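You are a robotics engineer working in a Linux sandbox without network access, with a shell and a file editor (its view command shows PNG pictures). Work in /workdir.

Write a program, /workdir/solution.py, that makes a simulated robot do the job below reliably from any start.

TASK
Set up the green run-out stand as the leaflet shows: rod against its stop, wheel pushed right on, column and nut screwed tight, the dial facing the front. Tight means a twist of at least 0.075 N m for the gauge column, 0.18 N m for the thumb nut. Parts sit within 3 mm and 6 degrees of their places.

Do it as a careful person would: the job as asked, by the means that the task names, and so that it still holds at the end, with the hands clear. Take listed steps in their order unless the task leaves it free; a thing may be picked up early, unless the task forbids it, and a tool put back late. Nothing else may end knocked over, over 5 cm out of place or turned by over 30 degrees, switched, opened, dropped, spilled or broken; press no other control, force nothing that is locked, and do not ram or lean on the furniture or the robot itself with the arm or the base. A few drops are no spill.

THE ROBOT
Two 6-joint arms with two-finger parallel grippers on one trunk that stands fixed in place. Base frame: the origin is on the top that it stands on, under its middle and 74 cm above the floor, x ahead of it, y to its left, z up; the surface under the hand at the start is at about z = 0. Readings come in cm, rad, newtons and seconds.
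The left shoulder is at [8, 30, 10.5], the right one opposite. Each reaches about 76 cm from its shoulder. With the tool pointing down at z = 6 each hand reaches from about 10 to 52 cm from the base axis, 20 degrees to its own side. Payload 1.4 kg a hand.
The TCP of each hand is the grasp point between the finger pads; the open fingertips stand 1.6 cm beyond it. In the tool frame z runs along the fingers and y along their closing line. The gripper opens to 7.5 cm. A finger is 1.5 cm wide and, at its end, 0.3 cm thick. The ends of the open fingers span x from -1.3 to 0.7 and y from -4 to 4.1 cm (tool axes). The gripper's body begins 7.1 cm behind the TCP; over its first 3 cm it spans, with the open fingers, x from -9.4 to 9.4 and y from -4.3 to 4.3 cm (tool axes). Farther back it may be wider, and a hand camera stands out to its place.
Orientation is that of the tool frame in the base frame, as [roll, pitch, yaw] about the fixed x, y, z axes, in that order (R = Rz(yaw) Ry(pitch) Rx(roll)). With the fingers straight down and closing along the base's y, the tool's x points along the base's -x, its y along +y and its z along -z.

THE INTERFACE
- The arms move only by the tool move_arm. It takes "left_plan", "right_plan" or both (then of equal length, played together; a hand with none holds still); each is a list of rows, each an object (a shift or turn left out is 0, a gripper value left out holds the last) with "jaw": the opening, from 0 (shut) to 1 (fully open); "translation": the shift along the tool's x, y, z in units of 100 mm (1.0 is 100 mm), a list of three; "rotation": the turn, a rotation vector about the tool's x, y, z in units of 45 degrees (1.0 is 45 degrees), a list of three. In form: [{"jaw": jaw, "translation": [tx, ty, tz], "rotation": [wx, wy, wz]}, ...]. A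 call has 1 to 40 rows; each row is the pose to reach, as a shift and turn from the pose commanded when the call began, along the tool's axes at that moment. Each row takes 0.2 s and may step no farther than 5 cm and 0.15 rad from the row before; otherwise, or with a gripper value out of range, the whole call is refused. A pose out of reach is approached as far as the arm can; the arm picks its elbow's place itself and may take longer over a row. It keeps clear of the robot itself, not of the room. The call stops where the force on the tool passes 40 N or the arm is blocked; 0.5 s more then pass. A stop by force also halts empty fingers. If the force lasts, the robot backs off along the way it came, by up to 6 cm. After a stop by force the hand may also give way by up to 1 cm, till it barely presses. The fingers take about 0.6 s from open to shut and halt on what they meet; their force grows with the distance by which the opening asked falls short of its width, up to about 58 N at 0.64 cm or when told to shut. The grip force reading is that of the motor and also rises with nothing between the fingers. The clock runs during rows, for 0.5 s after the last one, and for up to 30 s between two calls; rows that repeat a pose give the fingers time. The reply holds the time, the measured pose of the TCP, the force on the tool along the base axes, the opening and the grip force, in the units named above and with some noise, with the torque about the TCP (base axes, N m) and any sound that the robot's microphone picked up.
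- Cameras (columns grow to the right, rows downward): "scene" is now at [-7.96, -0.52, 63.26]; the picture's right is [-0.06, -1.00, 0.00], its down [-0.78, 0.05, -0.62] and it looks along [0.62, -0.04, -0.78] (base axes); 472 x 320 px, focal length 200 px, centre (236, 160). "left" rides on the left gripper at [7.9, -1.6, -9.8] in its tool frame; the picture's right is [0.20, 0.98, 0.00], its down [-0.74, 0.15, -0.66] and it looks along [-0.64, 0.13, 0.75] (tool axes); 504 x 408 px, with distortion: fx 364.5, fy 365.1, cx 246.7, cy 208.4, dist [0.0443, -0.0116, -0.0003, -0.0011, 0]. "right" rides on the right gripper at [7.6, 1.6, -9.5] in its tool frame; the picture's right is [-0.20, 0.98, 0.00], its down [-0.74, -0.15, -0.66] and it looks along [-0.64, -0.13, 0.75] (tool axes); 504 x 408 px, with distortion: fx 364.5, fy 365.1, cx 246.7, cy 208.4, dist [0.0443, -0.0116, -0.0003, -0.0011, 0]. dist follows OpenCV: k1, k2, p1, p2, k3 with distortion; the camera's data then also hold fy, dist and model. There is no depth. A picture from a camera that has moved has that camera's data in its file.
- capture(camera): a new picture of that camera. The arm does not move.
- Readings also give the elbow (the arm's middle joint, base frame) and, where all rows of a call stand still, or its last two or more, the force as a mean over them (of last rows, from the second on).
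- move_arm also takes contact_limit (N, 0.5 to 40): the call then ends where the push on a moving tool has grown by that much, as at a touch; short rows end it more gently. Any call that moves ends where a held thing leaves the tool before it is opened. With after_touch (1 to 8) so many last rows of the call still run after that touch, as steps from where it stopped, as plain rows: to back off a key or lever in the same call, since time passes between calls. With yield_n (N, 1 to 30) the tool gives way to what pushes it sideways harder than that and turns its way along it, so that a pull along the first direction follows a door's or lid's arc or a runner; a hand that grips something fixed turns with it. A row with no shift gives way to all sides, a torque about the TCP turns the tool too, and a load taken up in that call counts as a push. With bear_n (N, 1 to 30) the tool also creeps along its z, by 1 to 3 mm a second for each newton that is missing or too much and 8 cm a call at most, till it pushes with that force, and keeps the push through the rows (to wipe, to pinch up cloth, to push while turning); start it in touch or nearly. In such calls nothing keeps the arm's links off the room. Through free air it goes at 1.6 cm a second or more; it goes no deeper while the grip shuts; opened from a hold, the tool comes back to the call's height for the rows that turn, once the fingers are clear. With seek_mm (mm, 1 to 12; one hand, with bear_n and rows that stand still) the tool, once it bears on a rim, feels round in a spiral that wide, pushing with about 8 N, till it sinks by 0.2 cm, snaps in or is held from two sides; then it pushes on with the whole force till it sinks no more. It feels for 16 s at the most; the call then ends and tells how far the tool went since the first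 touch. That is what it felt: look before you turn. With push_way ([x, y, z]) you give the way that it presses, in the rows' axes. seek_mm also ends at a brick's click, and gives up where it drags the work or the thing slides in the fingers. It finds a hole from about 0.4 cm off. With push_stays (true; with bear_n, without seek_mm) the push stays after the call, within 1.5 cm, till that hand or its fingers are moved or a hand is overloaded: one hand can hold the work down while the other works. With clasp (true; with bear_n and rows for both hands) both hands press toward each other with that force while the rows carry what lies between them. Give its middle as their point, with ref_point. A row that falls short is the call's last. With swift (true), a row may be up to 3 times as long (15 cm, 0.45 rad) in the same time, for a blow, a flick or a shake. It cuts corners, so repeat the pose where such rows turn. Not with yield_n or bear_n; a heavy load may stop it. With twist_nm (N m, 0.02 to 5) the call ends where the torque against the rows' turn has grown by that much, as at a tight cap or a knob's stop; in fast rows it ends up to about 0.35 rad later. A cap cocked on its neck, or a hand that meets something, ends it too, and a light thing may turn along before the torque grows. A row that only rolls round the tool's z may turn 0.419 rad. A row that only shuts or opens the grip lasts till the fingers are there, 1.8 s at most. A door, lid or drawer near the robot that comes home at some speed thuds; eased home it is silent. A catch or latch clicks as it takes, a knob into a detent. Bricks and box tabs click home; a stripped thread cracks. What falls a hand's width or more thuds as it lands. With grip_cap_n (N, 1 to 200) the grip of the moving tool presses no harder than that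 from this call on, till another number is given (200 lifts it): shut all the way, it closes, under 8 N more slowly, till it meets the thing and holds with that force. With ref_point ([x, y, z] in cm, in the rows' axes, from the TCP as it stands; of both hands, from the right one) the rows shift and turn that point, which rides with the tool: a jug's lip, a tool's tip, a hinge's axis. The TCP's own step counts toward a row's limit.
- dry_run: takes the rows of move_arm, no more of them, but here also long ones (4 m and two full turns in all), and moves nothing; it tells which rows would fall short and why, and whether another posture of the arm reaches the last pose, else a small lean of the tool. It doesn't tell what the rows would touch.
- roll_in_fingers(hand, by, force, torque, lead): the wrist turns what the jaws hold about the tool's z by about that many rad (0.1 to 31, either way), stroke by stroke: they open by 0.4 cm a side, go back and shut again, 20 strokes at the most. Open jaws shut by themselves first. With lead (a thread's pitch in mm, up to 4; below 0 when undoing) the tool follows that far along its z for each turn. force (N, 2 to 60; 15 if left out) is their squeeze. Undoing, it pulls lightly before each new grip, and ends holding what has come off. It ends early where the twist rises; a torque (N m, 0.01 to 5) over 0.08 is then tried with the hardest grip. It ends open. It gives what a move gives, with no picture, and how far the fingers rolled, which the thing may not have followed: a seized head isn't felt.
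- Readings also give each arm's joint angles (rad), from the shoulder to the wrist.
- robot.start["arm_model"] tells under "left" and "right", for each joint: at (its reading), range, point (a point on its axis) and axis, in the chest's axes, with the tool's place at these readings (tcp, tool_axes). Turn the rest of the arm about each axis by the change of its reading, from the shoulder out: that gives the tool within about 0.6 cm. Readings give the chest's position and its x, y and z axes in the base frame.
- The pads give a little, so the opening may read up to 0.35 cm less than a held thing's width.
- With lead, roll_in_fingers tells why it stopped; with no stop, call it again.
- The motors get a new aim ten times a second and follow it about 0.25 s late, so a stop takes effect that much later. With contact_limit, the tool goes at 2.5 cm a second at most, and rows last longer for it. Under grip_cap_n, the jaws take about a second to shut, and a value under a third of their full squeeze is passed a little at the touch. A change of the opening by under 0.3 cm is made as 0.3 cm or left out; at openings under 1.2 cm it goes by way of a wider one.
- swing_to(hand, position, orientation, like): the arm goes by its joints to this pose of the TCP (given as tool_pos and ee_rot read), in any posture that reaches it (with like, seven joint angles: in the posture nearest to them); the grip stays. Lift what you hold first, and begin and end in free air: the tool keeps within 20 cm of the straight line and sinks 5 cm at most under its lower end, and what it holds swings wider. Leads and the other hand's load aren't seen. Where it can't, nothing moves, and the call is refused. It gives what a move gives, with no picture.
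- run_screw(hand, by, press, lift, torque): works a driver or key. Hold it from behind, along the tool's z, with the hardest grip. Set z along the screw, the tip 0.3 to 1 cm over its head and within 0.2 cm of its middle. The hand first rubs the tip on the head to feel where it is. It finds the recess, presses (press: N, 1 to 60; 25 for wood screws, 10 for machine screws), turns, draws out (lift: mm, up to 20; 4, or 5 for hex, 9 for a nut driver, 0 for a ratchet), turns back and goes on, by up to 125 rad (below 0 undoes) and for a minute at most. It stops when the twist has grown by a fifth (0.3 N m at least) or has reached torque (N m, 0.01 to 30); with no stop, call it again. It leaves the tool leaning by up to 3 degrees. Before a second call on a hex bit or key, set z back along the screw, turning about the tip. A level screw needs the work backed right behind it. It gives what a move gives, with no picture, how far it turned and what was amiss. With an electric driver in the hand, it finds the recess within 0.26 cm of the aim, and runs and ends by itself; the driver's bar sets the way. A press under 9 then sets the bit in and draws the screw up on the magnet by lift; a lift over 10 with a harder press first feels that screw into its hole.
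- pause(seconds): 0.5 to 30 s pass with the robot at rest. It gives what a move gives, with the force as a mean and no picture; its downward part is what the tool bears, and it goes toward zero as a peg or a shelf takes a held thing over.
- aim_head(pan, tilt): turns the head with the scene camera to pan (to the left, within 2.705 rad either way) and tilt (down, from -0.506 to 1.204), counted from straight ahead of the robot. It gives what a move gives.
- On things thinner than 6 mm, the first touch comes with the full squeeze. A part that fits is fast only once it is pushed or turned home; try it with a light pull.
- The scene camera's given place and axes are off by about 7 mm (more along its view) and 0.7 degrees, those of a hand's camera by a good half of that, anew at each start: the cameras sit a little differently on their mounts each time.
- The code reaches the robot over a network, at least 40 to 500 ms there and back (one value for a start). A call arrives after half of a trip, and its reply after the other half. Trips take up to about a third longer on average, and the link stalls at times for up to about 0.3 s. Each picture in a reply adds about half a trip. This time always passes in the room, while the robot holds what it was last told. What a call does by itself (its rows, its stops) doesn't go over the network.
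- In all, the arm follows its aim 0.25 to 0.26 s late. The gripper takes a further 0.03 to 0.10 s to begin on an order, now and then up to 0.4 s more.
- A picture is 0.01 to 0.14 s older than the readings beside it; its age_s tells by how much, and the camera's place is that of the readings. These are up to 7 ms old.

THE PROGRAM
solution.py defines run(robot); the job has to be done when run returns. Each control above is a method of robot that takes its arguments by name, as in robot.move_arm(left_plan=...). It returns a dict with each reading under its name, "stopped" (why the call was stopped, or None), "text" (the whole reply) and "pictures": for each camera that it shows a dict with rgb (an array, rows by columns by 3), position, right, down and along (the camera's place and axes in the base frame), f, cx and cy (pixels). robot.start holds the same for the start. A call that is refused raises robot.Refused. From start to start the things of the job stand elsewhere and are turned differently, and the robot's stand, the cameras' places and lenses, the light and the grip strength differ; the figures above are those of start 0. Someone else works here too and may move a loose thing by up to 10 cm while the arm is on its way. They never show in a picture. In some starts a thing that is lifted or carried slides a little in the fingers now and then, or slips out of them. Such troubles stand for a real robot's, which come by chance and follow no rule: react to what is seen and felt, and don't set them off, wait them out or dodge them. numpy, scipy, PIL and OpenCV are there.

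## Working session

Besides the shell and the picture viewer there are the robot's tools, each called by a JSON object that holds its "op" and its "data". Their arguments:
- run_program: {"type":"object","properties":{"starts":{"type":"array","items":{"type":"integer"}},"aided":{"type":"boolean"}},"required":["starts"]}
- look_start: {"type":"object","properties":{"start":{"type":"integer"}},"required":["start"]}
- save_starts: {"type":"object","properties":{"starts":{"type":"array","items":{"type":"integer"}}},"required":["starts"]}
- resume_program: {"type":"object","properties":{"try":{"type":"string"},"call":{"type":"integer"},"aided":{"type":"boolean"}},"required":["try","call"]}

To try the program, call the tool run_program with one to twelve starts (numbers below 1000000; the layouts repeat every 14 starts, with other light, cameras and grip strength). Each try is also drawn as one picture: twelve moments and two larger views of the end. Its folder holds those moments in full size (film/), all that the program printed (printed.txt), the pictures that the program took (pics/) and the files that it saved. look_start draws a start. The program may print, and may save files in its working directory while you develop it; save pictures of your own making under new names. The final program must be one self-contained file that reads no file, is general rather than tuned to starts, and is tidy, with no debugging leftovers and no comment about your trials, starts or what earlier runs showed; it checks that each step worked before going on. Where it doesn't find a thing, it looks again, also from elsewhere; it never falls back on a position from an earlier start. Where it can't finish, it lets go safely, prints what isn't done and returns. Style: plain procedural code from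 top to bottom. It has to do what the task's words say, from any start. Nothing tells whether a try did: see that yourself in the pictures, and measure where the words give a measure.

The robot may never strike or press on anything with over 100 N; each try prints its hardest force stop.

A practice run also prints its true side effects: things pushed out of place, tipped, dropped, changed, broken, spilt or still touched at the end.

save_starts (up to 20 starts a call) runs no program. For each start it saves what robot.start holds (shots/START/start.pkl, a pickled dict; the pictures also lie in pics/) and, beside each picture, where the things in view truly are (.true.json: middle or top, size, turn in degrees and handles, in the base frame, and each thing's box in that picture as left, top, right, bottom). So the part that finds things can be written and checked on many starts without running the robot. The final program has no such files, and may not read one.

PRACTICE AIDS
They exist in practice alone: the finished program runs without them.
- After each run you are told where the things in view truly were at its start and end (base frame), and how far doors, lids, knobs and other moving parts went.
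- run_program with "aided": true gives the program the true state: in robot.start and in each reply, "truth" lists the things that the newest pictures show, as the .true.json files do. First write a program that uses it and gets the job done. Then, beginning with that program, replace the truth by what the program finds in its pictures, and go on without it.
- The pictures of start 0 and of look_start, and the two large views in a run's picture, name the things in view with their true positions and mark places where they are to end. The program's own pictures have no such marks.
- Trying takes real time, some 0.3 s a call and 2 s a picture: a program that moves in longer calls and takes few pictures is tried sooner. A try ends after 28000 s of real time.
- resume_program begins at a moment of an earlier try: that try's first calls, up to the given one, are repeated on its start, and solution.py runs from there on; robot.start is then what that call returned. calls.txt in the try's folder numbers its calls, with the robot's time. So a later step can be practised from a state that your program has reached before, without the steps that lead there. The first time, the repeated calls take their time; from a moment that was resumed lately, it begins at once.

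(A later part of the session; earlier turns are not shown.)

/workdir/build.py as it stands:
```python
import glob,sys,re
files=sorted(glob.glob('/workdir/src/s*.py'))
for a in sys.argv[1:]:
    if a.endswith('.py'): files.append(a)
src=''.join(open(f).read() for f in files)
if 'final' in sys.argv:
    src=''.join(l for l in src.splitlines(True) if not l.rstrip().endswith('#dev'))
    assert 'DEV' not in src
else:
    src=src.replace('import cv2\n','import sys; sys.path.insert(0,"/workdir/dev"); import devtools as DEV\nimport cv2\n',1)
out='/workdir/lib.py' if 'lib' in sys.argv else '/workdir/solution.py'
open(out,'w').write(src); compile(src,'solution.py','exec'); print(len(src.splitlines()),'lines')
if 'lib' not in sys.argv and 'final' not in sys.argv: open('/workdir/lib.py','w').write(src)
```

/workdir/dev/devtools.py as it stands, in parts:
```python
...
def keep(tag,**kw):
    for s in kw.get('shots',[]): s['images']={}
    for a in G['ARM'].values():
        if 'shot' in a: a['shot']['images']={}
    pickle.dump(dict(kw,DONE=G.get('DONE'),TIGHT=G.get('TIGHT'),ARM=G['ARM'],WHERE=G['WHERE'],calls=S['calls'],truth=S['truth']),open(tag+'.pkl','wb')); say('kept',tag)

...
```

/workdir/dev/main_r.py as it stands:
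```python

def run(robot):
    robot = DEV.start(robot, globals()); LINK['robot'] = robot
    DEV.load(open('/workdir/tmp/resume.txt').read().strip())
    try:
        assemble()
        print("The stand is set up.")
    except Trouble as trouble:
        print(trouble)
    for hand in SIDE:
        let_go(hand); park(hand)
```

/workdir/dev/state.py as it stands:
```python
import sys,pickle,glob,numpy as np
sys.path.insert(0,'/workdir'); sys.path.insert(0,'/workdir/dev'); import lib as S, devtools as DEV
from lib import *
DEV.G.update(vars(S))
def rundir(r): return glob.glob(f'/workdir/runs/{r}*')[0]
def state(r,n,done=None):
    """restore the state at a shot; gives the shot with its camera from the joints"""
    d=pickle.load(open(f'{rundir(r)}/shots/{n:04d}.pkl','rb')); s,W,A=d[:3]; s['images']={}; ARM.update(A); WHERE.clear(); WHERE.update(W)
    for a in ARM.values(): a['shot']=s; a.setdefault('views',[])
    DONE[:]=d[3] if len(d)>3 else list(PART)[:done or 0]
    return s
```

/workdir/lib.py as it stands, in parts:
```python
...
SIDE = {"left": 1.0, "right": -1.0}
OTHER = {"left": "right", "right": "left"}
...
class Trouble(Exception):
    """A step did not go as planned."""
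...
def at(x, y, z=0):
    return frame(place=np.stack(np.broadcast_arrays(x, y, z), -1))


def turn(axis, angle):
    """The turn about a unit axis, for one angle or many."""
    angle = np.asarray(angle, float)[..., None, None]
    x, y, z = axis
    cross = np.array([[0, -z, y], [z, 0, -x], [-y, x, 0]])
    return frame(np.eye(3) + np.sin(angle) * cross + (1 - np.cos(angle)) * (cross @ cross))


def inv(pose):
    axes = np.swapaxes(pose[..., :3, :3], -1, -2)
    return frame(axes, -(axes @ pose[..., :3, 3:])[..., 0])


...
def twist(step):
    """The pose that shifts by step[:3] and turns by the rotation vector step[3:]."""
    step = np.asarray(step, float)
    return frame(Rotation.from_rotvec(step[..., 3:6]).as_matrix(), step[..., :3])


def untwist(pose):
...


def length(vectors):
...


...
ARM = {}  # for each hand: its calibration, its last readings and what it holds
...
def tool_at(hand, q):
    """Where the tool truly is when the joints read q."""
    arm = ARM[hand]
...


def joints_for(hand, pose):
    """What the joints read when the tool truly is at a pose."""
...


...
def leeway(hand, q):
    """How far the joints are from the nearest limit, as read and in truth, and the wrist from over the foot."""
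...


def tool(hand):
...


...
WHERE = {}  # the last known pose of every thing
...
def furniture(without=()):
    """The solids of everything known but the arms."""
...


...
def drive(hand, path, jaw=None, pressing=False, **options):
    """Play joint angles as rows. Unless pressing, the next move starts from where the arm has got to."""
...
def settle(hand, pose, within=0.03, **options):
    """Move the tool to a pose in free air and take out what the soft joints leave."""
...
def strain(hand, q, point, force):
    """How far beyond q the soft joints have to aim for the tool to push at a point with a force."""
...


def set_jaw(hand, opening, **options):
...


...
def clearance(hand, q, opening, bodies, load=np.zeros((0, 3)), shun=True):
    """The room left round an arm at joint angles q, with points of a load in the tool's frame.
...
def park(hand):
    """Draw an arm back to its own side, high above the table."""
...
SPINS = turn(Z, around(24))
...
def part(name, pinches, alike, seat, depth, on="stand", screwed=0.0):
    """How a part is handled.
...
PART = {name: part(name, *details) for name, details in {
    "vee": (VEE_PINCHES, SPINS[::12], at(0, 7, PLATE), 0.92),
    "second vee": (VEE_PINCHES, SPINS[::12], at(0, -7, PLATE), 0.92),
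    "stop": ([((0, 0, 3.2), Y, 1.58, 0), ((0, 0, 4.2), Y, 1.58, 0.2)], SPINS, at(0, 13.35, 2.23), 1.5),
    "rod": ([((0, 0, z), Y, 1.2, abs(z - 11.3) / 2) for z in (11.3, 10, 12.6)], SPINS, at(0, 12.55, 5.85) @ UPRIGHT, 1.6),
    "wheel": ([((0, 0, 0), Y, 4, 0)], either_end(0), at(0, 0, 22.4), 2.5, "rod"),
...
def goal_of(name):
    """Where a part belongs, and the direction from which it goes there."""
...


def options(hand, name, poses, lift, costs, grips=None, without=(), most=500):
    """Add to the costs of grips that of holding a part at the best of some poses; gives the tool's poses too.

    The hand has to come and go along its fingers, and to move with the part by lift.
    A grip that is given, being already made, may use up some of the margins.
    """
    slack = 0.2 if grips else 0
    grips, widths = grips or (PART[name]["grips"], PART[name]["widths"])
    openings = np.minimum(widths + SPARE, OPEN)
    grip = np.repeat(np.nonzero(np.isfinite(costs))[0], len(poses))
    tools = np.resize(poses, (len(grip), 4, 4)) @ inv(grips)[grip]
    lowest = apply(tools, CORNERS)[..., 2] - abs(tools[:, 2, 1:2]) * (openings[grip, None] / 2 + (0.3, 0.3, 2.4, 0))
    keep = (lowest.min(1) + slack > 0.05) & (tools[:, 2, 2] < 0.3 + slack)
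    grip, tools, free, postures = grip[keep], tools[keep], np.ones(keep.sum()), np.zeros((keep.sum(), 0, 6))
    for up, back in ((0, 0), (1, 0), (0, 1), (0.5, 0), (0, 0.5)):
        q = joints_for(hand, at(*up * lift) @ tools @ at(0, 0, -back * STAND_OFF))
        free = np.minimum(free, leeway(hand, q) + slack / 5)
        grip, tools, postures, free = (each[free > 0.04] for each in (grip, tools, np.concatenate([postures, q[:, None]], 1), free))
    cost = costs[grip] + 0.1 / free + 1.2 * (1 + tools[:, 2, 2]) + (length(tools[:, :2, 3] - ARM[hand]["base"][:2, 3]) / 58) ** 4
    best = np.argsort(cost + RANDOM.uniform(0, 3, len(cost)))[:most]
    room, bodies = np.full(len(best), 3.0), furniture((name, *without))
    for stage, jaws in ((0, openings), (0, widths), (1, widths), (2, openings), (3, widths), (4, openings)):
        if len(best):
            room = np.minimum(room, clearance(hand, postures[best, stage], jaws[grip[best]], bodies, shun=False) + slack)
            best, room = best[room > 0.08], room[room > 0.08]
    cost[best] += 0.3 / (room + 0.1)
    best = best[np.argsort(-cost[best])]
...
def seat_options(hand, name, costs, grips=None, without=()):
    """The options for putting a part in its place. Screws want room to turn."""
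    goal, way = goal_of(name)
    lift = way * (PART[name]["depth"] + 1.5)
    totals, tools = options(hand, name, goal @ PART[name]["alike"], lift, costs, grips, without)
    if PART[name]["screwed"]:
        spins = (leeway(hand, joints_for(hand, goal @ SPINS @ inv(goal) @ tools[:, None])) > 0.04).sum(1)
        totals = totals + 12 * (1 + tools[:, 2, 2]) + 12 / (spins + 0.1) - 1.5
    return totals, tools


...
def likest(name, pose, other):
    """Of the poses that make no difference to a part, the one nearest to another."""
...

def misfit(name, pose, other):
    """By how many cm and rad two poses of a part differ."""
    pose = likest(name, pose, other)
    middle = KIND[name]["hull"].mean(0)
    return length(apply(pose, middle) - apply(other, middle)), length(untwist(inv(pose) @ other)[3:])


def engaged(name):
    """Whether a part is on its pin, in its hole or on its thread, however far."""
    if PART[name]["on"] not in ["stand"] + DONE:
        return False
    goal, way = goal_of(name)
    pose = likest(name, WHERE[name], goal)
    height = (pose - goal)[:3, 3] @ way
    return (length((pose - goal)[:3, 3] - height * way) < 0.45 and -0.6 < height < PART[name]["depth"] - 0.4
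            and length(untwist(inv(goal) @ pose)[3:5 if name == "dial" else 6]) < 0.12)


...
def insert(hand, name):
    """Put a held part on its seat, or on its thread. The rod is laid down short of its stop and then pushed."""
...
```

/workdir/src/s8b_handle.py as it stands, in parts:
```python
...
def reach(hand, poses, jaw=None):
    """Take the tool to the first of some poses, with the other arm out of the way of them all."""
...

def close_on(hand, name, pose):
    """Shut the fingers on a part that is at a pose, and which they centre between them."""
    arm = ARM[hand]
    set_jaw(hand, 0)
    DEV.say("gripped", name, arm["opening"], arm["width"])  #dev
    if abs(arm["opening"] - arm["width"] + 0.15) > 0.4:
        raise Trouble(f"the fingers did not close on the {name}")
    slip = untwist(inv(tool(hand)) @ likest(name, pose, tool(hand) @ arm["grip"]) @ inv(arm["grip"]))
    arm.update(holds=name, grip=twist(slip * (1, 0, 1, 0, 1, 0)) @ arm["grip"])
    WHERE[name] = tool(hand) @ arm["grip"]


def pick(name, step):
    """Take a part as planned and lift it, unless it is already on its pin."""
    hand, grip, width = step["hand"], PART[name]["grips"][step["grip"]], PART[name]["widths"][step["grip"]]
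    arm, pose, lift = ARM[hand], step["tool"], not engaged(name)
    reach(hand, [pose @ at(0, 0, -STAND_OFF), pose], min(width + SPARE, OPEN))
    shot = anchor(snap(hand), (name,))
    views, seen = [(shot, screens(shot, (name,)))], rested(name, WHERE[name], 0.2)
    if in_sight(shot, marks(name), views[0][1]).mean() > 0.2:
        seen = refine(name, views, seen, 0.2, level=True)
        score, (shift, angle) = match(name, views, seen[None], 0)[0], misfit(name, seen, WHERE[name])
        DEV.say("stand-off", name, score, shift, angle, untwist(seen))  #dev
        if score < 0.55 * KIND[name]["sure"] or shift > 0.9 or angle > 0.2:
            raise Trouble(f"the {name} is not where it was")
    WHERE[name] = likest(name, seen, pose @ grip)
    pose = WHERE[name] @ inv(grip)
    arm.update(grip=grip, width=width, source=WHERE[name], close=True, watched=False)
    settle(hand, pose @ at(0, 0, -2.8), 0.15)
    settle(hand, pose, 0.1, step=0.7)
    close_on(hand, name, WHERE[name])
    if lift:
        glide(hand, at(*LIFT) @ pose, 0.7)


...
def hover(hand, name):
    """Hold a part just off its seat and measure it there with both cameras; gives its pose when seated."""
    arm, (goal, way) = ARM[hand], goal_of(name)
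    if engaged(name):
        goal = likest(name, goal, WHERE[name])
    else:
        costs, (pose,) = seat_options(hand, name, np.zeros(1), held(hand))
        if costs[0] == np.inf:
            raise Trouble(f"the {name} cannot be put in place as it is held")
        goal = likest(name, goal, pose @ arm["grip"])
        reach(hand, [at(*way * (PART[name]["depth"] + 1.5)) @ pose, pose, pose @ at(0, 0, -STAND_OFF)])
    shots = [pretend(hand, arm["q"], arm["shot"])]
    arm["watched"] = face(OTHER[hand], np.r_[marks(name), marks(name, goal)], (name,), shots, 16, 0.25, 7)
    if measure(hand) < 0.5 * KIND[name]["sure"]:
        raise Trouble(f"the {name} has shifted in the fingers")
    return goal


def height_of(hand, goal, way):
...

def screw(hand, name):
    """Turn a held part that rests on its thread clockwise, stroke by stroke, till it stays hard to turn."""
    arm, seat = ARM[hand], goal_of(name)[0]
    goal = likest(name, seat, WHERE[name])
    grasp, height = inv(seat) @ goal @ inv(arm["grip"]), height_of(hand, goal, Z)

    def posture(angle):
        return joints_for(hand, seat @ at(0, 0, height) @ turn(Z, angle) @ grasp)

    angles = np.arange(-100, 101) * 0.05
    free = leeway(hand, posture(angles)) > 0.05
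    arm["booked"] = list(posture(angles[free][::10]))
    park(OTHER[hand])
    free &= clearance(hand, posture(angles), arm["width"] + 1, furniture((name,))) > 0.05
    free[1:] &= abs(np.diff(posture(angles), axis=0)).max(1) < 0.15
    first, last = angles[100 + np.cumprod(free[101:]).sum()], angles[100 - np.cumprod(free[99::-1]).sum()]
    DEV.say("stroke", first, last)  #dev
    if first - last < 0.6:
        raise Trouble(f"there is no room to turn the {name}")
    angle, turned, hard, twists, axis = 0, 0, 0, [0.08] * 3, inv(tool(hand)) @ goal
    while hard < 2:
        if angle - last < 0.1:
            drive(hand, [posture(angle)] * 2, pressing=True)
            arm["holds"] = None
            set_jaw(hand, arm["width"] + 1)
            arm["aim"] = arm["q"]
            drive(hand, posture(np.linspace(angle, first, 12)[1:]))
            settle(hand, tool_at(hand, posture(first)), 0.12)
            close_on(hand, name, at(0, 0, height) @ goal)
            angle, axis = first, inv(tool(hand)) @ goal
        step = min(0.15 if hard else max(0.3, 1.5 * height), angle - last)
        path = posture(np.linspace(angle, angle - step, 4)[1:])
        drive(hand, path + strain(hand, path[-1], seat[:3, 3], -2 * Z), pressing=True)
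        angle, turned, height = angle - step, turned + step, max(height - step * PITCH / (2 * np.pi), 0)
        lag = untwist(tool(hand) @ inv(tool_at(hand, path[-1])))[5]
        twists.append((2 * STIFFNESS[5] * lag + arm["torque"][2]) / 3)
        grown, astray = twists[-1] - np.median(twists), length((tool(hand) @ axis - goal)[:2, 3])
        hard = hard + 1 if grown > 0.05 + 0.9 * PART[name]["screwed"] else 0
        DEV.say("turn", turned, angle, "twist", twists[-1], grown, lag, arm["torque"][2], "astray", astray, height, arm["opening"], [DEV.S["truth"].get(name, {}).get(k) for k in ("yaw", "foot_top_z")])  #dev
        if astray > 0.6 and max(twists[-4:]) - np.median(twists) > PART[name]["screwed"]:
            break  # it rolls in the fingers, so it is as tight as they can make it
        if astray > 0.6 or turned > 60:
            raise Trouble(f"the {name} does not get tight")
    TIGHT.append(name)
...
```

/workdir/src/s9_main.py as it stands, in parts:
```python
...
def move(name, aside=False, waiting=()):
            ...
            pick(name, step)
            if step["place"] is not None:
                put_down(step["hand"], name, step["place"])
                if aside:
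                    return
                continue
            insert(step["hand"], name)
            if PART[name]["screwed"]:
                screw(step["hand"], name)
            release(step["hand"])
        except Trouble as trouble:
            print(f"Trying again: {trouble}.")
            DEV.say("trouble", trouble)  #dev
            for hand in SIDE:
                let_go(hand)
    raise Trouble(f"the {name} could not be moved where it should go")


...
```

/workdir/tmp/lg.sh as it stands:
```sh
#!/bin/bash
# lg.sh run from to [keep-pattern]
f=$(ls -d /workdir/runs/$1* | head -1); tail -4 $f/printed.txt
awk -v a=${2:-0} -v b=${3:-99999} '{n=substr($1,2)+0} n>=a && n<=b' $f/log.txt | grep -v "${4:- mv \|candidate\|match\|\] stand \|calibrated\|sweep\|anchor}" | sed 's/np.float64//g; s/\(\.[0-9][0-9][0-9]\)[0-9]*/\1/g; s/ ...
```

```bash
cd /workdir; export OMP_NUM_THREADS=1 OPENBLAS_NUM_THREADS=1; cat > tmp/t1.py <<'E'
import sys; sys.path.insert(0,'/workdir/dev')
from state import *
s=state('030',840); name='dial'
print([ARM[h]['base'][:2,3] for h in SIDE], untwist(WHERE['dial']), WHERE['dial'][:3,0])
for hand in SIDE:
    c,T=seat_options(hand,name,PART[name]['costs']); ok=np.isfinite(c); print(hand,ok.sum(),len(c))
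    Z_=T[ok][:,:3,2]; Y_=T[ok][:,:3,1]; X_=T[ok][:,:3,0]
    seen=set()
    for z,y,x,w,cc in sorted(zip(Z_,Y_,X_,PART[name]['widths'][ok],c[ok]),key=lambda e:(e[3],e[0][0])):
        k=(w,tuple(z.round(1)),tuple(y.round(1)))
        if k not in seen and w!=2: seen.add(k); print(w,'z',z.round(2),'y',y.round(2),'x',x.round(2),round(cc,1))
E
python tmp/t1.py | head -90
```

```text
[array([-23.93 ,  33.737]), array([-24.056, -26.042])] [-11.654   0.29    1.436   1.885  -0.578   1.885] [-0.001 -0.002  1.   ]
left 207 2502
5.25 z [-0.34 -0.74 -0.58] y [ 0.    0.62 -0.78] x [-0.94  0.27  0.21] 3.5
5.25 z [-0.17 -0.77 -0.61] y [ 0.    0.62 -0.78] x [-0.98  0.14  0.11] 2.9
5.25 z [-0.   -0.78 -0.62] y [ 0.    0.62 -0.78] x [-1.  0.  0.] 2.9
5.25 z [-0.   -0.43 -0.9 ] y [ 0.    0.9  -0.43] x [-1.  0.  0.] 2.8
5.25 z [ 0.17 -0.77 -0.61] y [ 0.    0.62 -0.78] x [-0.98 -0.14 -0.11] 2.9
5.25 z [ 0.17 -0.43 -0.89] y [ 0.    0.9  -0.43] x [-0.98 -0.08 -0.16] 2.2
5.25 z [ 0.34 -0.74 -0.58] y [ 0.   -0.62  0.78] x [0.94 0.27 0.21] 4.1
5.25 z [ 0.34 -0.74 -0.58] y [ 0.    0.62 -0.78] x [-0.94 -0.27 -0.21] 2.7
5.25 z [ 0.34 -0.41 -0.85] y [ 0.    0.9  -0.43] x [-0.94 -0.15 -0.31] 2.2
5.25 z [ 0.5  -0.68 -0.54] y [ 0.    0.62 -0.78] x [-0.87 -0.39 -0.31] 2.9
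5.25 z [ 0.5  -0.38 -0.78] y [ 0.    0.9  -0.43] x [-0.87 -0.22 -0.45] 2.2
5.25 z [ 0.5   0.   -0.87] y [0. 1. 0.] x [-0.87  0.   -0.5 ] 2.6
5.25 z [ 0.5  -0.68 -0.54] y [ 0.   -0.62  0.78] x [0.87 0.39 0.31] 3.5
5.25 z [ 0.5  -0.38 -0.78] y [ 0.   -0.9   0.43] x [0.87 0.22 0.45] 3.8
5.25 z [ 0.64 -0.6  -0.48] y [ 0.    0.62 -0.78] x [-0.77 -0.5  -0.4 ] 3.3
5.25 z [ 0.64 -0.33 -0.69] y [ 0.    0.9  -0.43] x [-0.77 -0.28 -0.58] 2.4
5.25 z [ 0.64  0.   -0.77] y [0. 1. 0.] x [-0.77  0.   -0.64] 2.2
5.25 z [ 0.64 -0.6  -0.48] y [ 0.   -0.62  0.78] x [0.77 0.5  0.4 ] 3.5
5.25 z [ 0.64 -0.33 -0.69] y [ 0.   -0.9   0.43] x [0.77 0.28 0.58] 3.2
5.25 z [ 0.64  0.   -0.77] y [ 0. -1. -0.] x [ 0.77 -0.    0.64] 3.3
5.25 z [ 0.77 -0.28 -0.58] y [ 0.    0.9  -0.43] x [-0.64 -0.33 -0.69] 2.5
5.25 z [ 0.77  0.   -0.64] y [0. 1. 0.] x [-0.64  0.   -0.77] 2.2
5.25 z [ 0.77 -0.5  -0.4 ] y [ 0.   -0.62  0.78] x [0.64 0.6  0.48] 3.8
5.25 z [ 0.77 -0.28 -0.58] y [ 0.   -0.9   0.43] x [0.64 0.33 0.69] 3.2
5.25 z [ 0.77  0.   -0.64] y [ 0. -1. -0.] x [ 0.64 -0.    0.77] 3.6
5.25 z [ 0.87 -0.22 -0.45] y [ 0.   -0.9   0.43] x [0.5  0.38 0.78] 3.9
5.25 z [ 0.87 -0.39 -0.31] y [ 0.    0.62 -0.78] x [-0.5  -0.68 -0.54] 3.5
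5.25 z [ 0.87 -0.22 -0.45] y [ 0.    0.9  -0.43] x [-0.5  -0.38 -0.78] 2.7
5.25 z [ 0.87  0.   -0.5 ] y [0. 1. 0.] x [-0.5   0.   -0.87] 2.3
5.25 z [ 0.87  0.22 -0.45] y [0.   0.9  0.43] x [-0.5   0.38 -0.78] 3.1
5.25 z [ 0.94 -0.27 -0.21] y [ 0.    0.62 -0.78] x [-0.34 -0.74 -0.58] 3.6
5.25 z [ 0.94 -0.15 -0.31] y [ 0.    0.9  -0.43] x [-0.34 -0.41 -0.85] 2.9
5.25 z [ 0.94  0.   -0.34] y [0. 1. 0.] x [-0.34  0.   -0.94] 2.6
5.25 z [ 0.94  0.15 -0.31] y [0.   0.9  0.43] x [-0.34  0.41 -0.85] 3.4
5.25 z [ 0.98 -0.14 -0.11] y [ 0.    0.62 -0.78] x [-0.17 -0.77 -0.61] 3.9
5.25 z [ 0.98 -0.08 -0.16] y [ 0.    0.9  -0.43] x [-0.17 -0.43 -0.89] 4.1
5.25 z [ 0.98  0.   -0.17] y [0. 1. 0.] x [-0.17  0.   -0.98] 3.7
5.25 z [ 0.98  0.08 -0.16] y [0.   0.9  0.43] x [-0.17  0.43 -0.89] 3.3
5.25 z [1. 0. 0.] y [ 0.    0.9  -0.43] x [ 0.   -0.43 -0.9 ] 3.9
5.25 z [1. 0. 0.] y [0. 1. 0.] x [ 0.  0. -1.] 4.4
5.25 z [1. 0. 0.] y [0.   0.9  0.43] x [ 0.    0.43 -0.9 ] 4.9
right 251 2502
5.25 z [-0.34  0.74 -0.58] y [0.   0.62 0.78] x [-0.94 -0.27  0.21] 4.8
5.25 z [-0.17  0.43 -0.89] y [0.   0.9  0.43] x [-0.98 -0.08  0.16] 2.8
5.25 z [-0.17  0.77 -0.61] y [0.   0.62 0.78] x [-0.98 -0.14  0.11] 2.9
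5.25 z [-0.    0.43 -0.9 ] y [0.   0.9  0.43] x [-1. -0.  0.] 2.3
5.25 z [-0.    0.78 -0.62] y [0.   0.62 0.78] x [-1. -0.  0.] 2.8
5.25 z [ 0.17  0.43 -0.89] y [0.   0.9  0.43] x [-0.98  0.08 -0.16] 2.1
5.25 z [ 0.17  0.77 -0.61] y [0.   0.62 0.78] x [-0.98  0.14 -0.11] 2.9
5.25 z [ 0.34  0.   -0.94] y [0. 1. 0.] x [-0.94  0.   -0.34] 3.3
5.25 z [ 0.34  0.41 -0.85] y [0.   0.9  0.43] x [-0.94  0.15 -0.31] 2.1
5.25 z [ 0.34  0.74 -0.58] y [0.   0.62 0.78] x [-0.94  0.27 -0.21] 2.7
5.25 z [ 0.5   0.   -0.87] y [0. 1. 0.] x [-0.87  0.   -0.5 ] 2.0
5.25 z [ 0.5   0.38 -0.78] y [0.   0.9  0.43] x [-0.87  0.22 -0.45] 2.2
5.25 z [ 0.5   0.68 -0.54] y [0.   0.62 0.78] x [-0.87  0.39 -0.31] 2.9
5.25 z [ 0.5   0.68 -0.54] y [ 0.   -0.62 -0.78] x [ 0.87 -0.39  0.31] 3.7
5.25 z [ 0.64  0.   -0.77] y [0. 1. 0.] x [-0.77  0.   -0.64] 1.9
5.25 z [ 0.64  0.33 -0.69] y [0.   0.9  0.43] x [-0.77  0.28 -0.58] 2.4
5.25 z [ 0.64  0.6  -0.48] y [0.   0.62 0.78] x [-0.77  0.5  -0.4 ] 3.4
5.25 z [ 0.64 -0.33 -0.69] y [ 0.   -0.9   0.43] x [0.77 0.28 0.58] 3.2
5.25 z [ 0.64  0.   -0.77] y [ 0. -1. -0.] x [ 0.77 -0.    0.64] 3.4
5.25 z [ 0.64  0.33 -0.69] y [ 0.   -0.9  -0.43] x [ 0.77 -0.28  0.58] 3.3
5.25 z [ 0.64  0.6  -0.48] y [ 0.   -0.62 -0.78] x [ 0.77 -0.5   0.4 ] 3.5
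5.25 z [ 0.77 -0.28 -0.58] y [ 0.    0.9  -0.43] x [-0.64 -0.33 -0.69] 3.9
5.25 z [ 0.77  0.   -0.64] y [0. 1. 0.] x [-0.64  0.   -0.77] 2.0
5.25 z [ 0.77  0.28 -0.58] y [0.   0.9  0.43] x [-0.64  0.33 -0.69] 2.5
5.25 z [ 0.77 -0.28 -0.58] y [ 0.   -0.9   0.43] x [0.64 0.33 0.69] 3.2
5.25 z [ 0.77  0.   -0.64] y [ 0. -1. -0.] x [ 0.64 -0.    0.77] 3.3
5.25 z [ 0.77  0.28 -0.58] y [ 0.   -0.9  -0.43] x [ 0.64 -0.33  0.69] 3.1
5.25 z [ 0.77  0.5  -0.4 ] y [ 0.   -0.62 -0.78] x [ 0.64 -0.6   0.48] 3.8
5.25 z [ 0.87  0.22 -0.45] y [ 0.   -0.9  -0.43] x [ 0.5  -0.38  0.78] 3.3
5.25 z [ 0.87  0.39 -0.31] y [ 0.   -0.62 -0.78] x [ 0.5  -0.68  0.54] 4.3
5.25 z [ 0.87 -0.22 -0.45] y [ 0.    0.9  -0.43] x [-0.5  -0.38 -0.78] 3.0
5.25 z [ 0.87  0.   -0.5 ] y [0. 1. 0.] x [-0.5   0.   -0.87] 2.2
5.25 z [ 0.87  0.22 -0.45] y [0.   0.9  0.43] x [-0.5   0.38 -0.78] 2.7
5.25 z [ 0.87  0.39 -0.31] y [0.   0.62 0.78] x [-0.5   0.68 -0.54] 3.7
5.25 z [ 0.94 -0.15 -0.31] y [ 0.    0.9  -0.43] x [-0.34 -0.41 -0.85] 2.9
5.25 z [ 0.94  0.   -0.34] y [0. 1. 0.] x [-0.34  0.   -0.94] 2.5
5.25 z [ 0.94  0.15 -0.31] y [0.   0.9  0.43] x [-0.34  0.41 -0.85] 2.8
5.25 z [ 0.94  0.27 -0.21] y [0.   0.62 0.78] x [-0.34  0.74 -0.58] 3.7
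5.25 z [ 0.98 -0.14 -0.11] y [ 0.    0.62 -0.78] x [-0.17 -0.77 -0.61] 4.4
5.25 z [ 0.98 -0.08 -0.16] y [ 0.    0.9  -0.43] x [-0.17 -0.43 -0.89] 4.1
5.25 z [ 0.98  0.   -0.17] y [0. 1. 0.] x [-0.17  0.   -0.98] 3.3
5.25 z [ 0.98  0.08 -0.16] y [0.   0.9  0.43] x [-0.17  0.43 -0.89] 3.4
5.25 z [ 0.98  0.14 -0.11] y [0.   0.62 0.78] x [-0.17  0.77 -0.61] 4.1
```

```bash
cd /workdir && python - <<'E'
import sys; sys.path.insert(0,'tmp'); from sub import sub
sub('s8a','''    grip = np.repeat(np.nonzero(np.isfinite(costs))[0], len(poses))
    tools = np.resize(poses, (len(grip), 4, 4)) @ inv(grips)[grip]
''','''    costs = np.reshape(costs, (len(grips), -1)) + np.zeros(len(poses))
    grip, pose = np.nonzero(np.isfinite(costs))
    tools = poses[pose] @ inv(grips)[grip]
''')
sub('s8a','''    grip, tools, free, postures = grip[keep], tools[keep], np.ones(keep.sum()), np.zeros((keep.sum(), 0, 6))
''','''    grip, pose, tools, free, postures = grip[keep], pose[keep], tools[keep], np.ones(keep.sum()), np.zeros((keep.sum(), 0, 6))
''')
sub('s8a','''        grip, tools, postures, free = (each[free > 0.04] for each in (grip, tools, np.concatenate([postures, q[:, None]], 1), free))
    cost = costs[grip] + ''','''        postures = np.concatenate([postures, q[:, None]], 1)
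        grip, pose, tools, postures, free = (each[free > 0.04] for each in (grip, pose, tools, postures, free))
    cost = costs[grip, pose] + ''')
sub('s8a','''    """The options for putting a part in its place. Screws want room to turn."""
    goal, way = goal_of(name)
    lift = way * (PART[name]["depth"] + 1.5)
''','''    """The options for putting a part in its place. The dial may go in turned, and screws want room to turn."""
    goal, way = goal_of(name)
    lift = way * (PART[name]["depth"] + 1.5)
    if name == "dial":
        turned = abs(untwist(SPINS)[:, 5])
        costs = costs[:, None] + (turned + (turned > 0)) * (3 if engaged(name) else 0.6)
        return options(hand, name, goal @ SPINS, lift * (not engaged(name)), costs, grips, without, 1200)
''')
sub('s8b','''        goal = likest(name, goal, WHERE[name])
    else:''','''        goal = spun(name, goal, WHERE[name])
    else:''')
sub('s8b','''        goal = likest(name, goal, pose @ arm["grip"])
        reach(''','''        goal = spun(name, goal, pose @ arm["grip"])
        reach(''')
sub('s8a','''def misfit(''','''def spun(name, pose, other):
    """The same, but the dial may be turned in its hole too."""
    return pose @ turn(Z, untwist(inv(pose) @ other)[5]) if name == "dial" else likest(name, pose, other)


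def misfit(''')
sub('s8a','''    pose = likest(name, WHERE[name], goal)
    height = (pose - goal)[:3, 3] @ way
    return (length((pose - goal)[:3, 3] - height * way) < 0.45 and -0.6 < height < PART[name]["depth"] - 0.4
            and length(untwist(inv(goal) @ pose)[3:5 if name == "dial" else 6]) < 0.12)
''','''    pose = spun(name, WHERE[name], goal)
    height = (pose - goal)[:3, 3] @ way
    return (length((pose - goal)[:3, 3] - height * way) < 0.45 and -0.6 < height < PART[name]["depth"] - 0.4
            and length(untwist(inv(goal) @ pose)[3:]) < 0.12)
''')
s=open('src/s8b_handle.py').read()
a=s.index('def screw('); b=s.index('    if first - last < 0.6:')
s=s[:a]+'''def turning(hand, pose, angles):
    """The joint angles that turn a held part from a pose about the upright through its origin."""
    centre = at(*pose[:3, 3])
    return joints_for(hand, centre @ turn(Z, angles) @ inv(centre) @ pose @ inv(ARM[hand]["grip"]))


def stroke(hand, pose):
    """Clear the other arm away; gives how far a held part can then be turned from a pose, clockwise and back."""
    arm, angles = ARM[hand], np.arange(-100, 101) * 0.05
    postures = turning(hand, pose, angles)
    free = leeway(hand, postures) > 0.05
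    arm["booked"] = list(postures[free][::10])
    park(OTHER[hand])
    free &= clearance(hand, postures, arm["width"] + 1, furniture((arm["holds"],))) > 0.05
    free[1:] &= abs(np.diff(postures, axis=0)).max(1) < 0.15
    return angles[100 - np.cumprod(free[99::-1]).sum()], angles[100 + np.cumprod(free[101:]).sum()]


def swivel(hand):
    """Turn the dial in its hole towards the front, as far as this grip allows."""
    goal = goal_of("dial")[0]
    pose = spun("dial", goal, WHERE["dial"])
    wanted = untwist(inv(pose) @ goal)[5] + 2 * np.pi * np.array([0, -1, 1])
    if abs(wanted[0]) > 0.02:
        possible = np.clip(wanted, *stroke(hand, pose))
        angle = possible[abs(wanted - possible).argmin()]
        DEV.say("swivel", wanted, angle)  #dev
        drive(hand, list(np.linspace(ARM[hand]["aim"], ARM[hand]["q"], 4)[1:]))
        drive(hand, turning(hand, pose, np.linspace(0, angle, int(abs(angle) / 0.08) + 2)[1:]), pressing=True)


def screw(hand, name):
    """Turn a held part that rests on its thread clockwise, stroke by stroke, till it stays hard to turn."""
    arm, goal = ARM[hand], likest(name, goal_of(name)[0], WHERE[name])
    height = height_of(hand, goal, Z)
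    last, first = stroke(hand, at(0, 0, height) @ goal)
    DEV.say("stroke", first, last)  #dev
'''+s[b:]
a=s.index('    angle, turned, hard, twists, axis ='); b=s.index('        angle, turned, height = angle - step')
s=s[:a]+'''    angle, turned, hard, twists, axis = 0, 0, 0, [0.08] * 3, inv(tool(hand)) @ goal
    while hard < 2:
        pose = at(0, 0, height) @ goal
        if angle - last < 0.1:
            back = turning(hand, pose, np.linspace(angle, first, 12))
            drive(hand, back[[0, 0]], pressing=True)
            arm["holds"] = None
            set_jaw(hand, arm["width"] + 1)
            arm["aim"] = arm["q"]
            drive(hand, back[1:])
            settle(hand, tool_at(hand, back[-1]), 0.12)
            shut(hand, name)
            angle, axis = first, inv(tool(hand)) @ goal
        step = min(0.15 if hard else max(0.3, 1.5 * height), angle - last)
        path = turning(hand, pose, np.linspace(angle, angle - step, 4)[1:])
        drive(hand, path + strain(hand, path[-1], pose[:3, 3], -2 * Z), pressing=True)
'''+s[b:]
a=s.index('def close_on('); b=s.index('def pick(')
s=s[:a]+'''def shut(hand, name):
    """Shut the fingers and check that they hold the part."""
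    arm = ARM[hand]
    set_jaw(hand, 0)
    DEV.say("gripped", name, arm["opening"], arm["width"])  #dev
    if abs(arm["opening"] - arm["width"] + 0.15) > 0.4:
        raise Trouble(f"the fingers did not close on the {name}")
    arm["holds"] = name


'''+s[b:]
open('src/s8b_handle.py','w').write(s)
sub('s8b','''    arm.update(grip=grip, width=width, source=WHERE[name], close=True, watched=False)''','''    arm.update(width=width, source=WHERE[name], close=True, watched=False)''')
sub('s8b','''    close_on(hand, name, WHERE[name])
''','''    shut(hand, name)
    arm["grip"] = twist(untwist(inv(tool(hand)) @ pose) * (1, 0, 1, 0, 1, 0)) @ grip
    WHERE[name] = tool(hand) @ arm["grip"]
''')
sub('s9','''                screw(step["hand"], name)
''','''                screw(step["hand"], name)
            if name == "dial":
                swivel(step["hand"])
''')
E
python build.py dev/main_r.py
```

```text
1919 lines
```

{"op": "resume_program", "data": {"try": "029_start0", "call": 836, "aided": true}}

```text
start 0: the program ran to its end; ended at 1851 s after 87 calls; force stops 0; side effects: none; picture: runs/031_start0/film.png
truly, at the start (base frame, cm): dowelled vee block middle [16.1, 18.8, 2.3], turned 64.0 degrees; dowelled vee block middle [27.0, 30.6, 2.3], turned 95.0 degrees; end stop middle [38.2, -38.0, 3.7], turned -84.0 degrees; test rod middle [44.4, 32.6, 3.2], turned -79.0 degrees; turning wheel middle [38.5, 27.4, 4.2], turned -79.0 degrees; height sleeve middle [47.4, -17.2, 2.5], turned -88.0 degrees; gauge arm middle [43.7, -28.8, 0.7], turned -90.0 degrees; dial gauge middle [40.0, -13.8, 3.2], turned -112.0 degrees; gauge column middle [16.2, -24.1, 0.9], turned -147.0 degrees; thumb nut middle [29.5, -28.2, 0.8], turned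 48.0 degrees; cradle board middle [40.9, 31.9, 1.6], turned -79.0 degrees; gauge board middle [42.2, -37.6, 2.8], turned -84.0 degrees; leaflet middle [62.4, 2.1, 13.3], turned -90.0 degrees
truly, at the end (base frame, cm): dowelled vee block middle [30.0, 3.5, 4.5], turned 90.0 degrees; dowelled vee block middle [30.0, -10.5, 4.5], turned 90.0 degrees; end stop middle [30.0, 9.9, 4.9], turned 33.0 degrees; test rod middle [30.0, -2.8, 5.9], turned -90.0 degrees; turning wheel middle [30.0, -13.2, 5.8], turned -90.0 degrees; height sleeve middle [37.0, -3.5, 6.9], turned -106.0 degrees; gauge arm middle [35.9, -3.4, 10.1], turned -90.0 degrees; dial gauge middle [30.0, -3.4, 12.0], turned -89.0 degrees; gauge column middle [37.0, -3.5, 7.3], turned -32.0 degrees; thumb nut middle [37.0, -3.5, 11.6], turned -49.0 degrees; gauge board middle [42.1, -37.6, 2.8], turned -84.0 degrees; cradle board middle [40.9, 31.9, 1.6], turned -79.0 degrees
The stand is set up.
```

```bash
cd /workdir; W=200 tmp/lg.sh 031 0 9999 ' mv \|candidate\|match\|anchor'
```

```text
The stand is set up.
[840 1662s] look dial 0.503 [-11.982 0.281 1.124 1.914 -0.616 1.881] ((0.438), (0.039))
[840 1662s] in place? dial 17.357 2.754
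[840 1662s] plan dial False [] 5.552 left [-12.081 0.295 1.97 -0.222 -3.134 0. ] False
[843 1676s] stand-off dial 0.422 0.155 0.042 [-12.132 0.315 1.124 1.881 -0.58 1.881]
[850 1687s] gripped dial 5.22 5.25
[855 1701s] measure dial 0.398 [ 0.032 -0.001 -0.003 0.003 -0.002 0.006] [ 92 120] [222 208]
[855 1701s] measure dial 0.4 [ 0.024 0.002 -0.034 -0.008 -0.018 0.002] [ 88 116] [226 208]
[855 1701s] held dial [-0.199 0.228 19.663 0.01 0.013 1.846]
[859 1707s] lower 5.254 5.312 [-0.058 0.028 5.312] [-0.001 0.005 -0.001]
[860 1709s] lower 4.898 5.083 [-0.06 -0.062 5.083] [-0.002 0.005 -0.003]
[861 1710s] lower 4.868 4.854 [0.022 0.043 4.854] [0.001 0.005 0.005]
[862 1712s] lower 4.518 4.529 [-0. 0.011 4.529] [ 0.003 -0. -0.002]
[863 1713s] lower 4.168 4.28 [ 0.131 -0.007 4.28 ] [ 0.002 -0. -0.002]
[864 1714s] lower 3.818 3.929 [ 0.073 -0.036 3.929] [ 0.003 -0.001 -0.003]
[865 1716s] lower 3.468 3.51 [ 0.037 -0.053 3.51 ] [ 0.003 -0.001 -0.003]
[866 1717s] lower 2.923 3.01 [ 0.04 -0.09 3.01] [ 0.003 -0.001 -0.003]
[867 1719s] lower 2.128 2.457 [ 0.009 -0.062 2.457] [-0.001 -0.007 -0.004]
[868 1720s] lower 1.128 2.423 [-0.102 -0.197 2.423] [-0.024 -0.031 -0.015]
[868 1720s] inserted dial 0 2.423
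[869 1722s] press 1.5 1.837 [0.058 0.037 1.837] [0.022 0.027 0.009] [-0.001 -0.015 -0.006 0.043 0.007 -0.002]
[870 1723s] press 3.25 0.837 [0.068 0.105 0.837] [0.023 0.026 0.01 ] [-0.002 -0.004 0.002 0.005 0.001 0. ]
[871 1724s] press 5.292 -0.113 [-0.087 0.059 -0.113] [0.009 0.013 0.003] [-0.002 0.008 0.009 -0.034 -0.004 0.002]
[872 1728s] swivel [-1.836 -8.119 4.447] -0.3
[882 1751s] look dial 0.528 [ 0.008 0.02 13.964 0.004 -0.006 1.515] ((0.168), (0.023))
[882 1751s] in place? dial 0.202 1.515
[882 1751s] plan dial False [] 1.535 right [-0.004 -0.188 13.726 -1.864 1.97 0.505] False
[884 1757s] stand-off dial 0.46 0.019 0.006 [-0.001 0.002 13.964 0.004 -0.006 1.509]
[889 1765s] gripped dial 5.17 5.25
[892 1772s] measure dial 0.524 [-0.147 -0.008 0.027 -0. -0.033 -0.003] [ 83 103] [160 174]
[892 1772s] measure dial 0.513 [-0.161 -0.012 0.023 -0.003 -0.032 -0.005] [ 89 107] [160 174]
[892 1772s] held dial [ 0.046 0.091 13.985 0.029 -0.03 1.506]
[893 1775s] lower -0.815 0.099 [0.003 0.109 0.099] [ 0.02 -0.007 -0.002]
[893 1775s] inserted dial 0 0.099
[894 1780s] swivel [-1.502 -7.785 4.781] -1.502
[903 1800s] look dial 0.491 [-0.059 -0.107 13.979 0.008 -0.002 -0.013] ((0.251), (0.016))
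[903 1800s] in place? dial 0.256 0.015
[903 1800s] plan dial False [] 1.55 right [-0.063 -0.321 14.541 -1.908 1.932 0.518] False
[905 1807s] stand-off dial 0.532 0.066 0.025 [ 0.008 -0.117 13.979 0.008 -0.001 0.013]
[910 1815s] gripped dial 1.95 2.0
[913 1822s] measure dial 0.477 [ 0.059 -0.03 0.012 -0.001 -0.009 0.003] [74 66] [144 133]
[913 1822s] measure dial 0.465 [-0.171 -0.085 0.193 0.003 0.031 0.018] [84 75] [152 132]
[913 1822s] held dial [ 0.015 -0.168 13.962 0.017 0.004 0.013]
[914 1824s] lower -0.838 0.081 [-0.065 -0.066 0.081] [ 0.009 0.001 -0.002]
[914 1824s] inserted dial 0 0.081
[922 1846s] look dial 0.555 [-0.071 0.104 13.985 -0.037 0.021 0.042] ((0.132), (0.058))
[922 1846s] in place? dial 0.2 0.06
[922 1846s] kept dial
```

View /workdir/runs/031_start0/film.png

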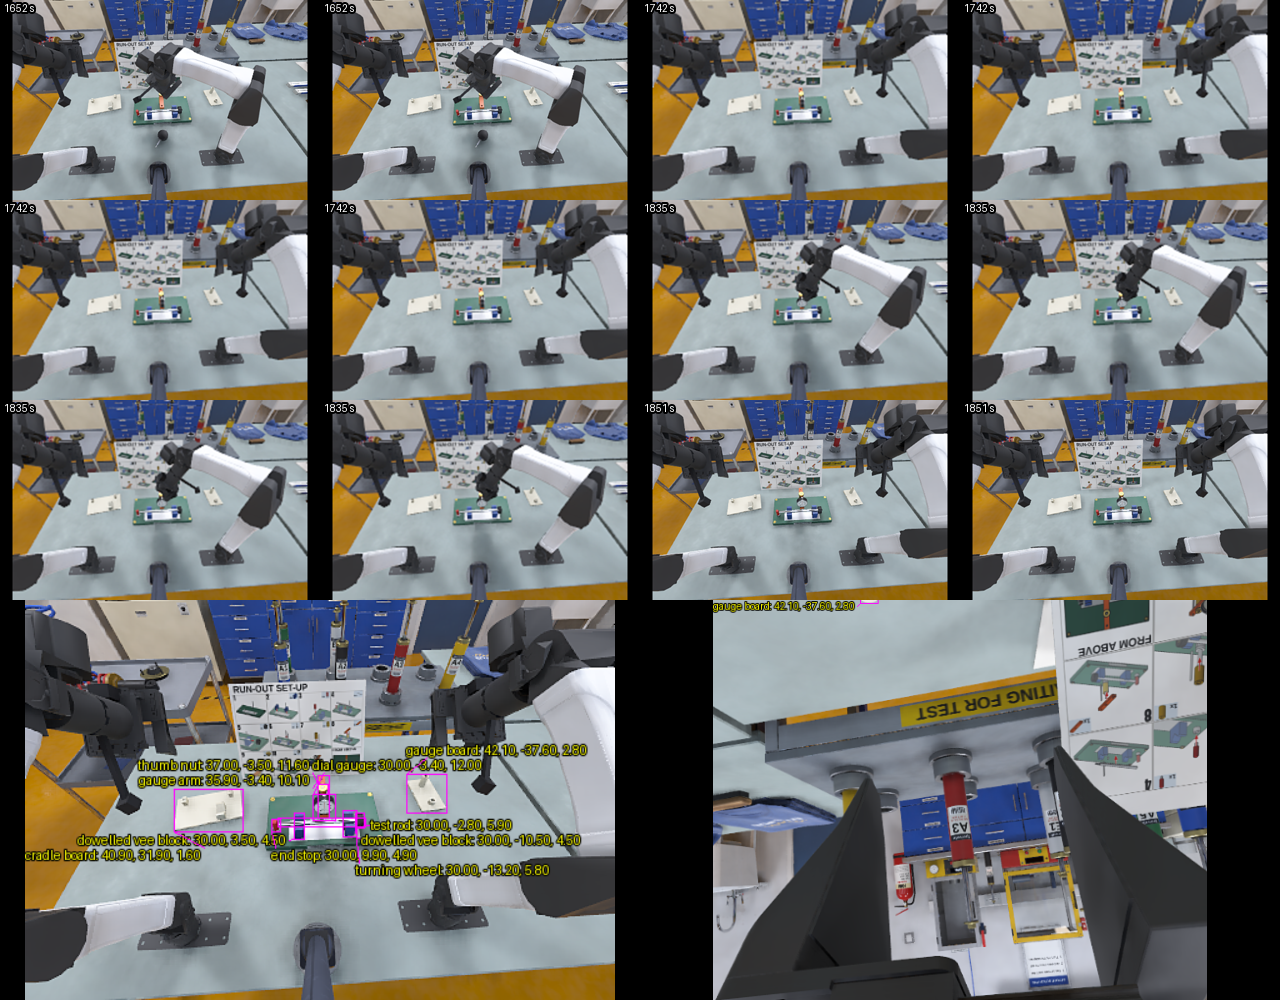

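```bash
cd /workdir; export OMP_NUM_THREADS=1; python tmp/sh.py 031 2.2 3 -c dial,105 880-922
```

```text
[880, 882, 884, 891, 892, 901, 903, 905, 912, 913, 920, 922]
```

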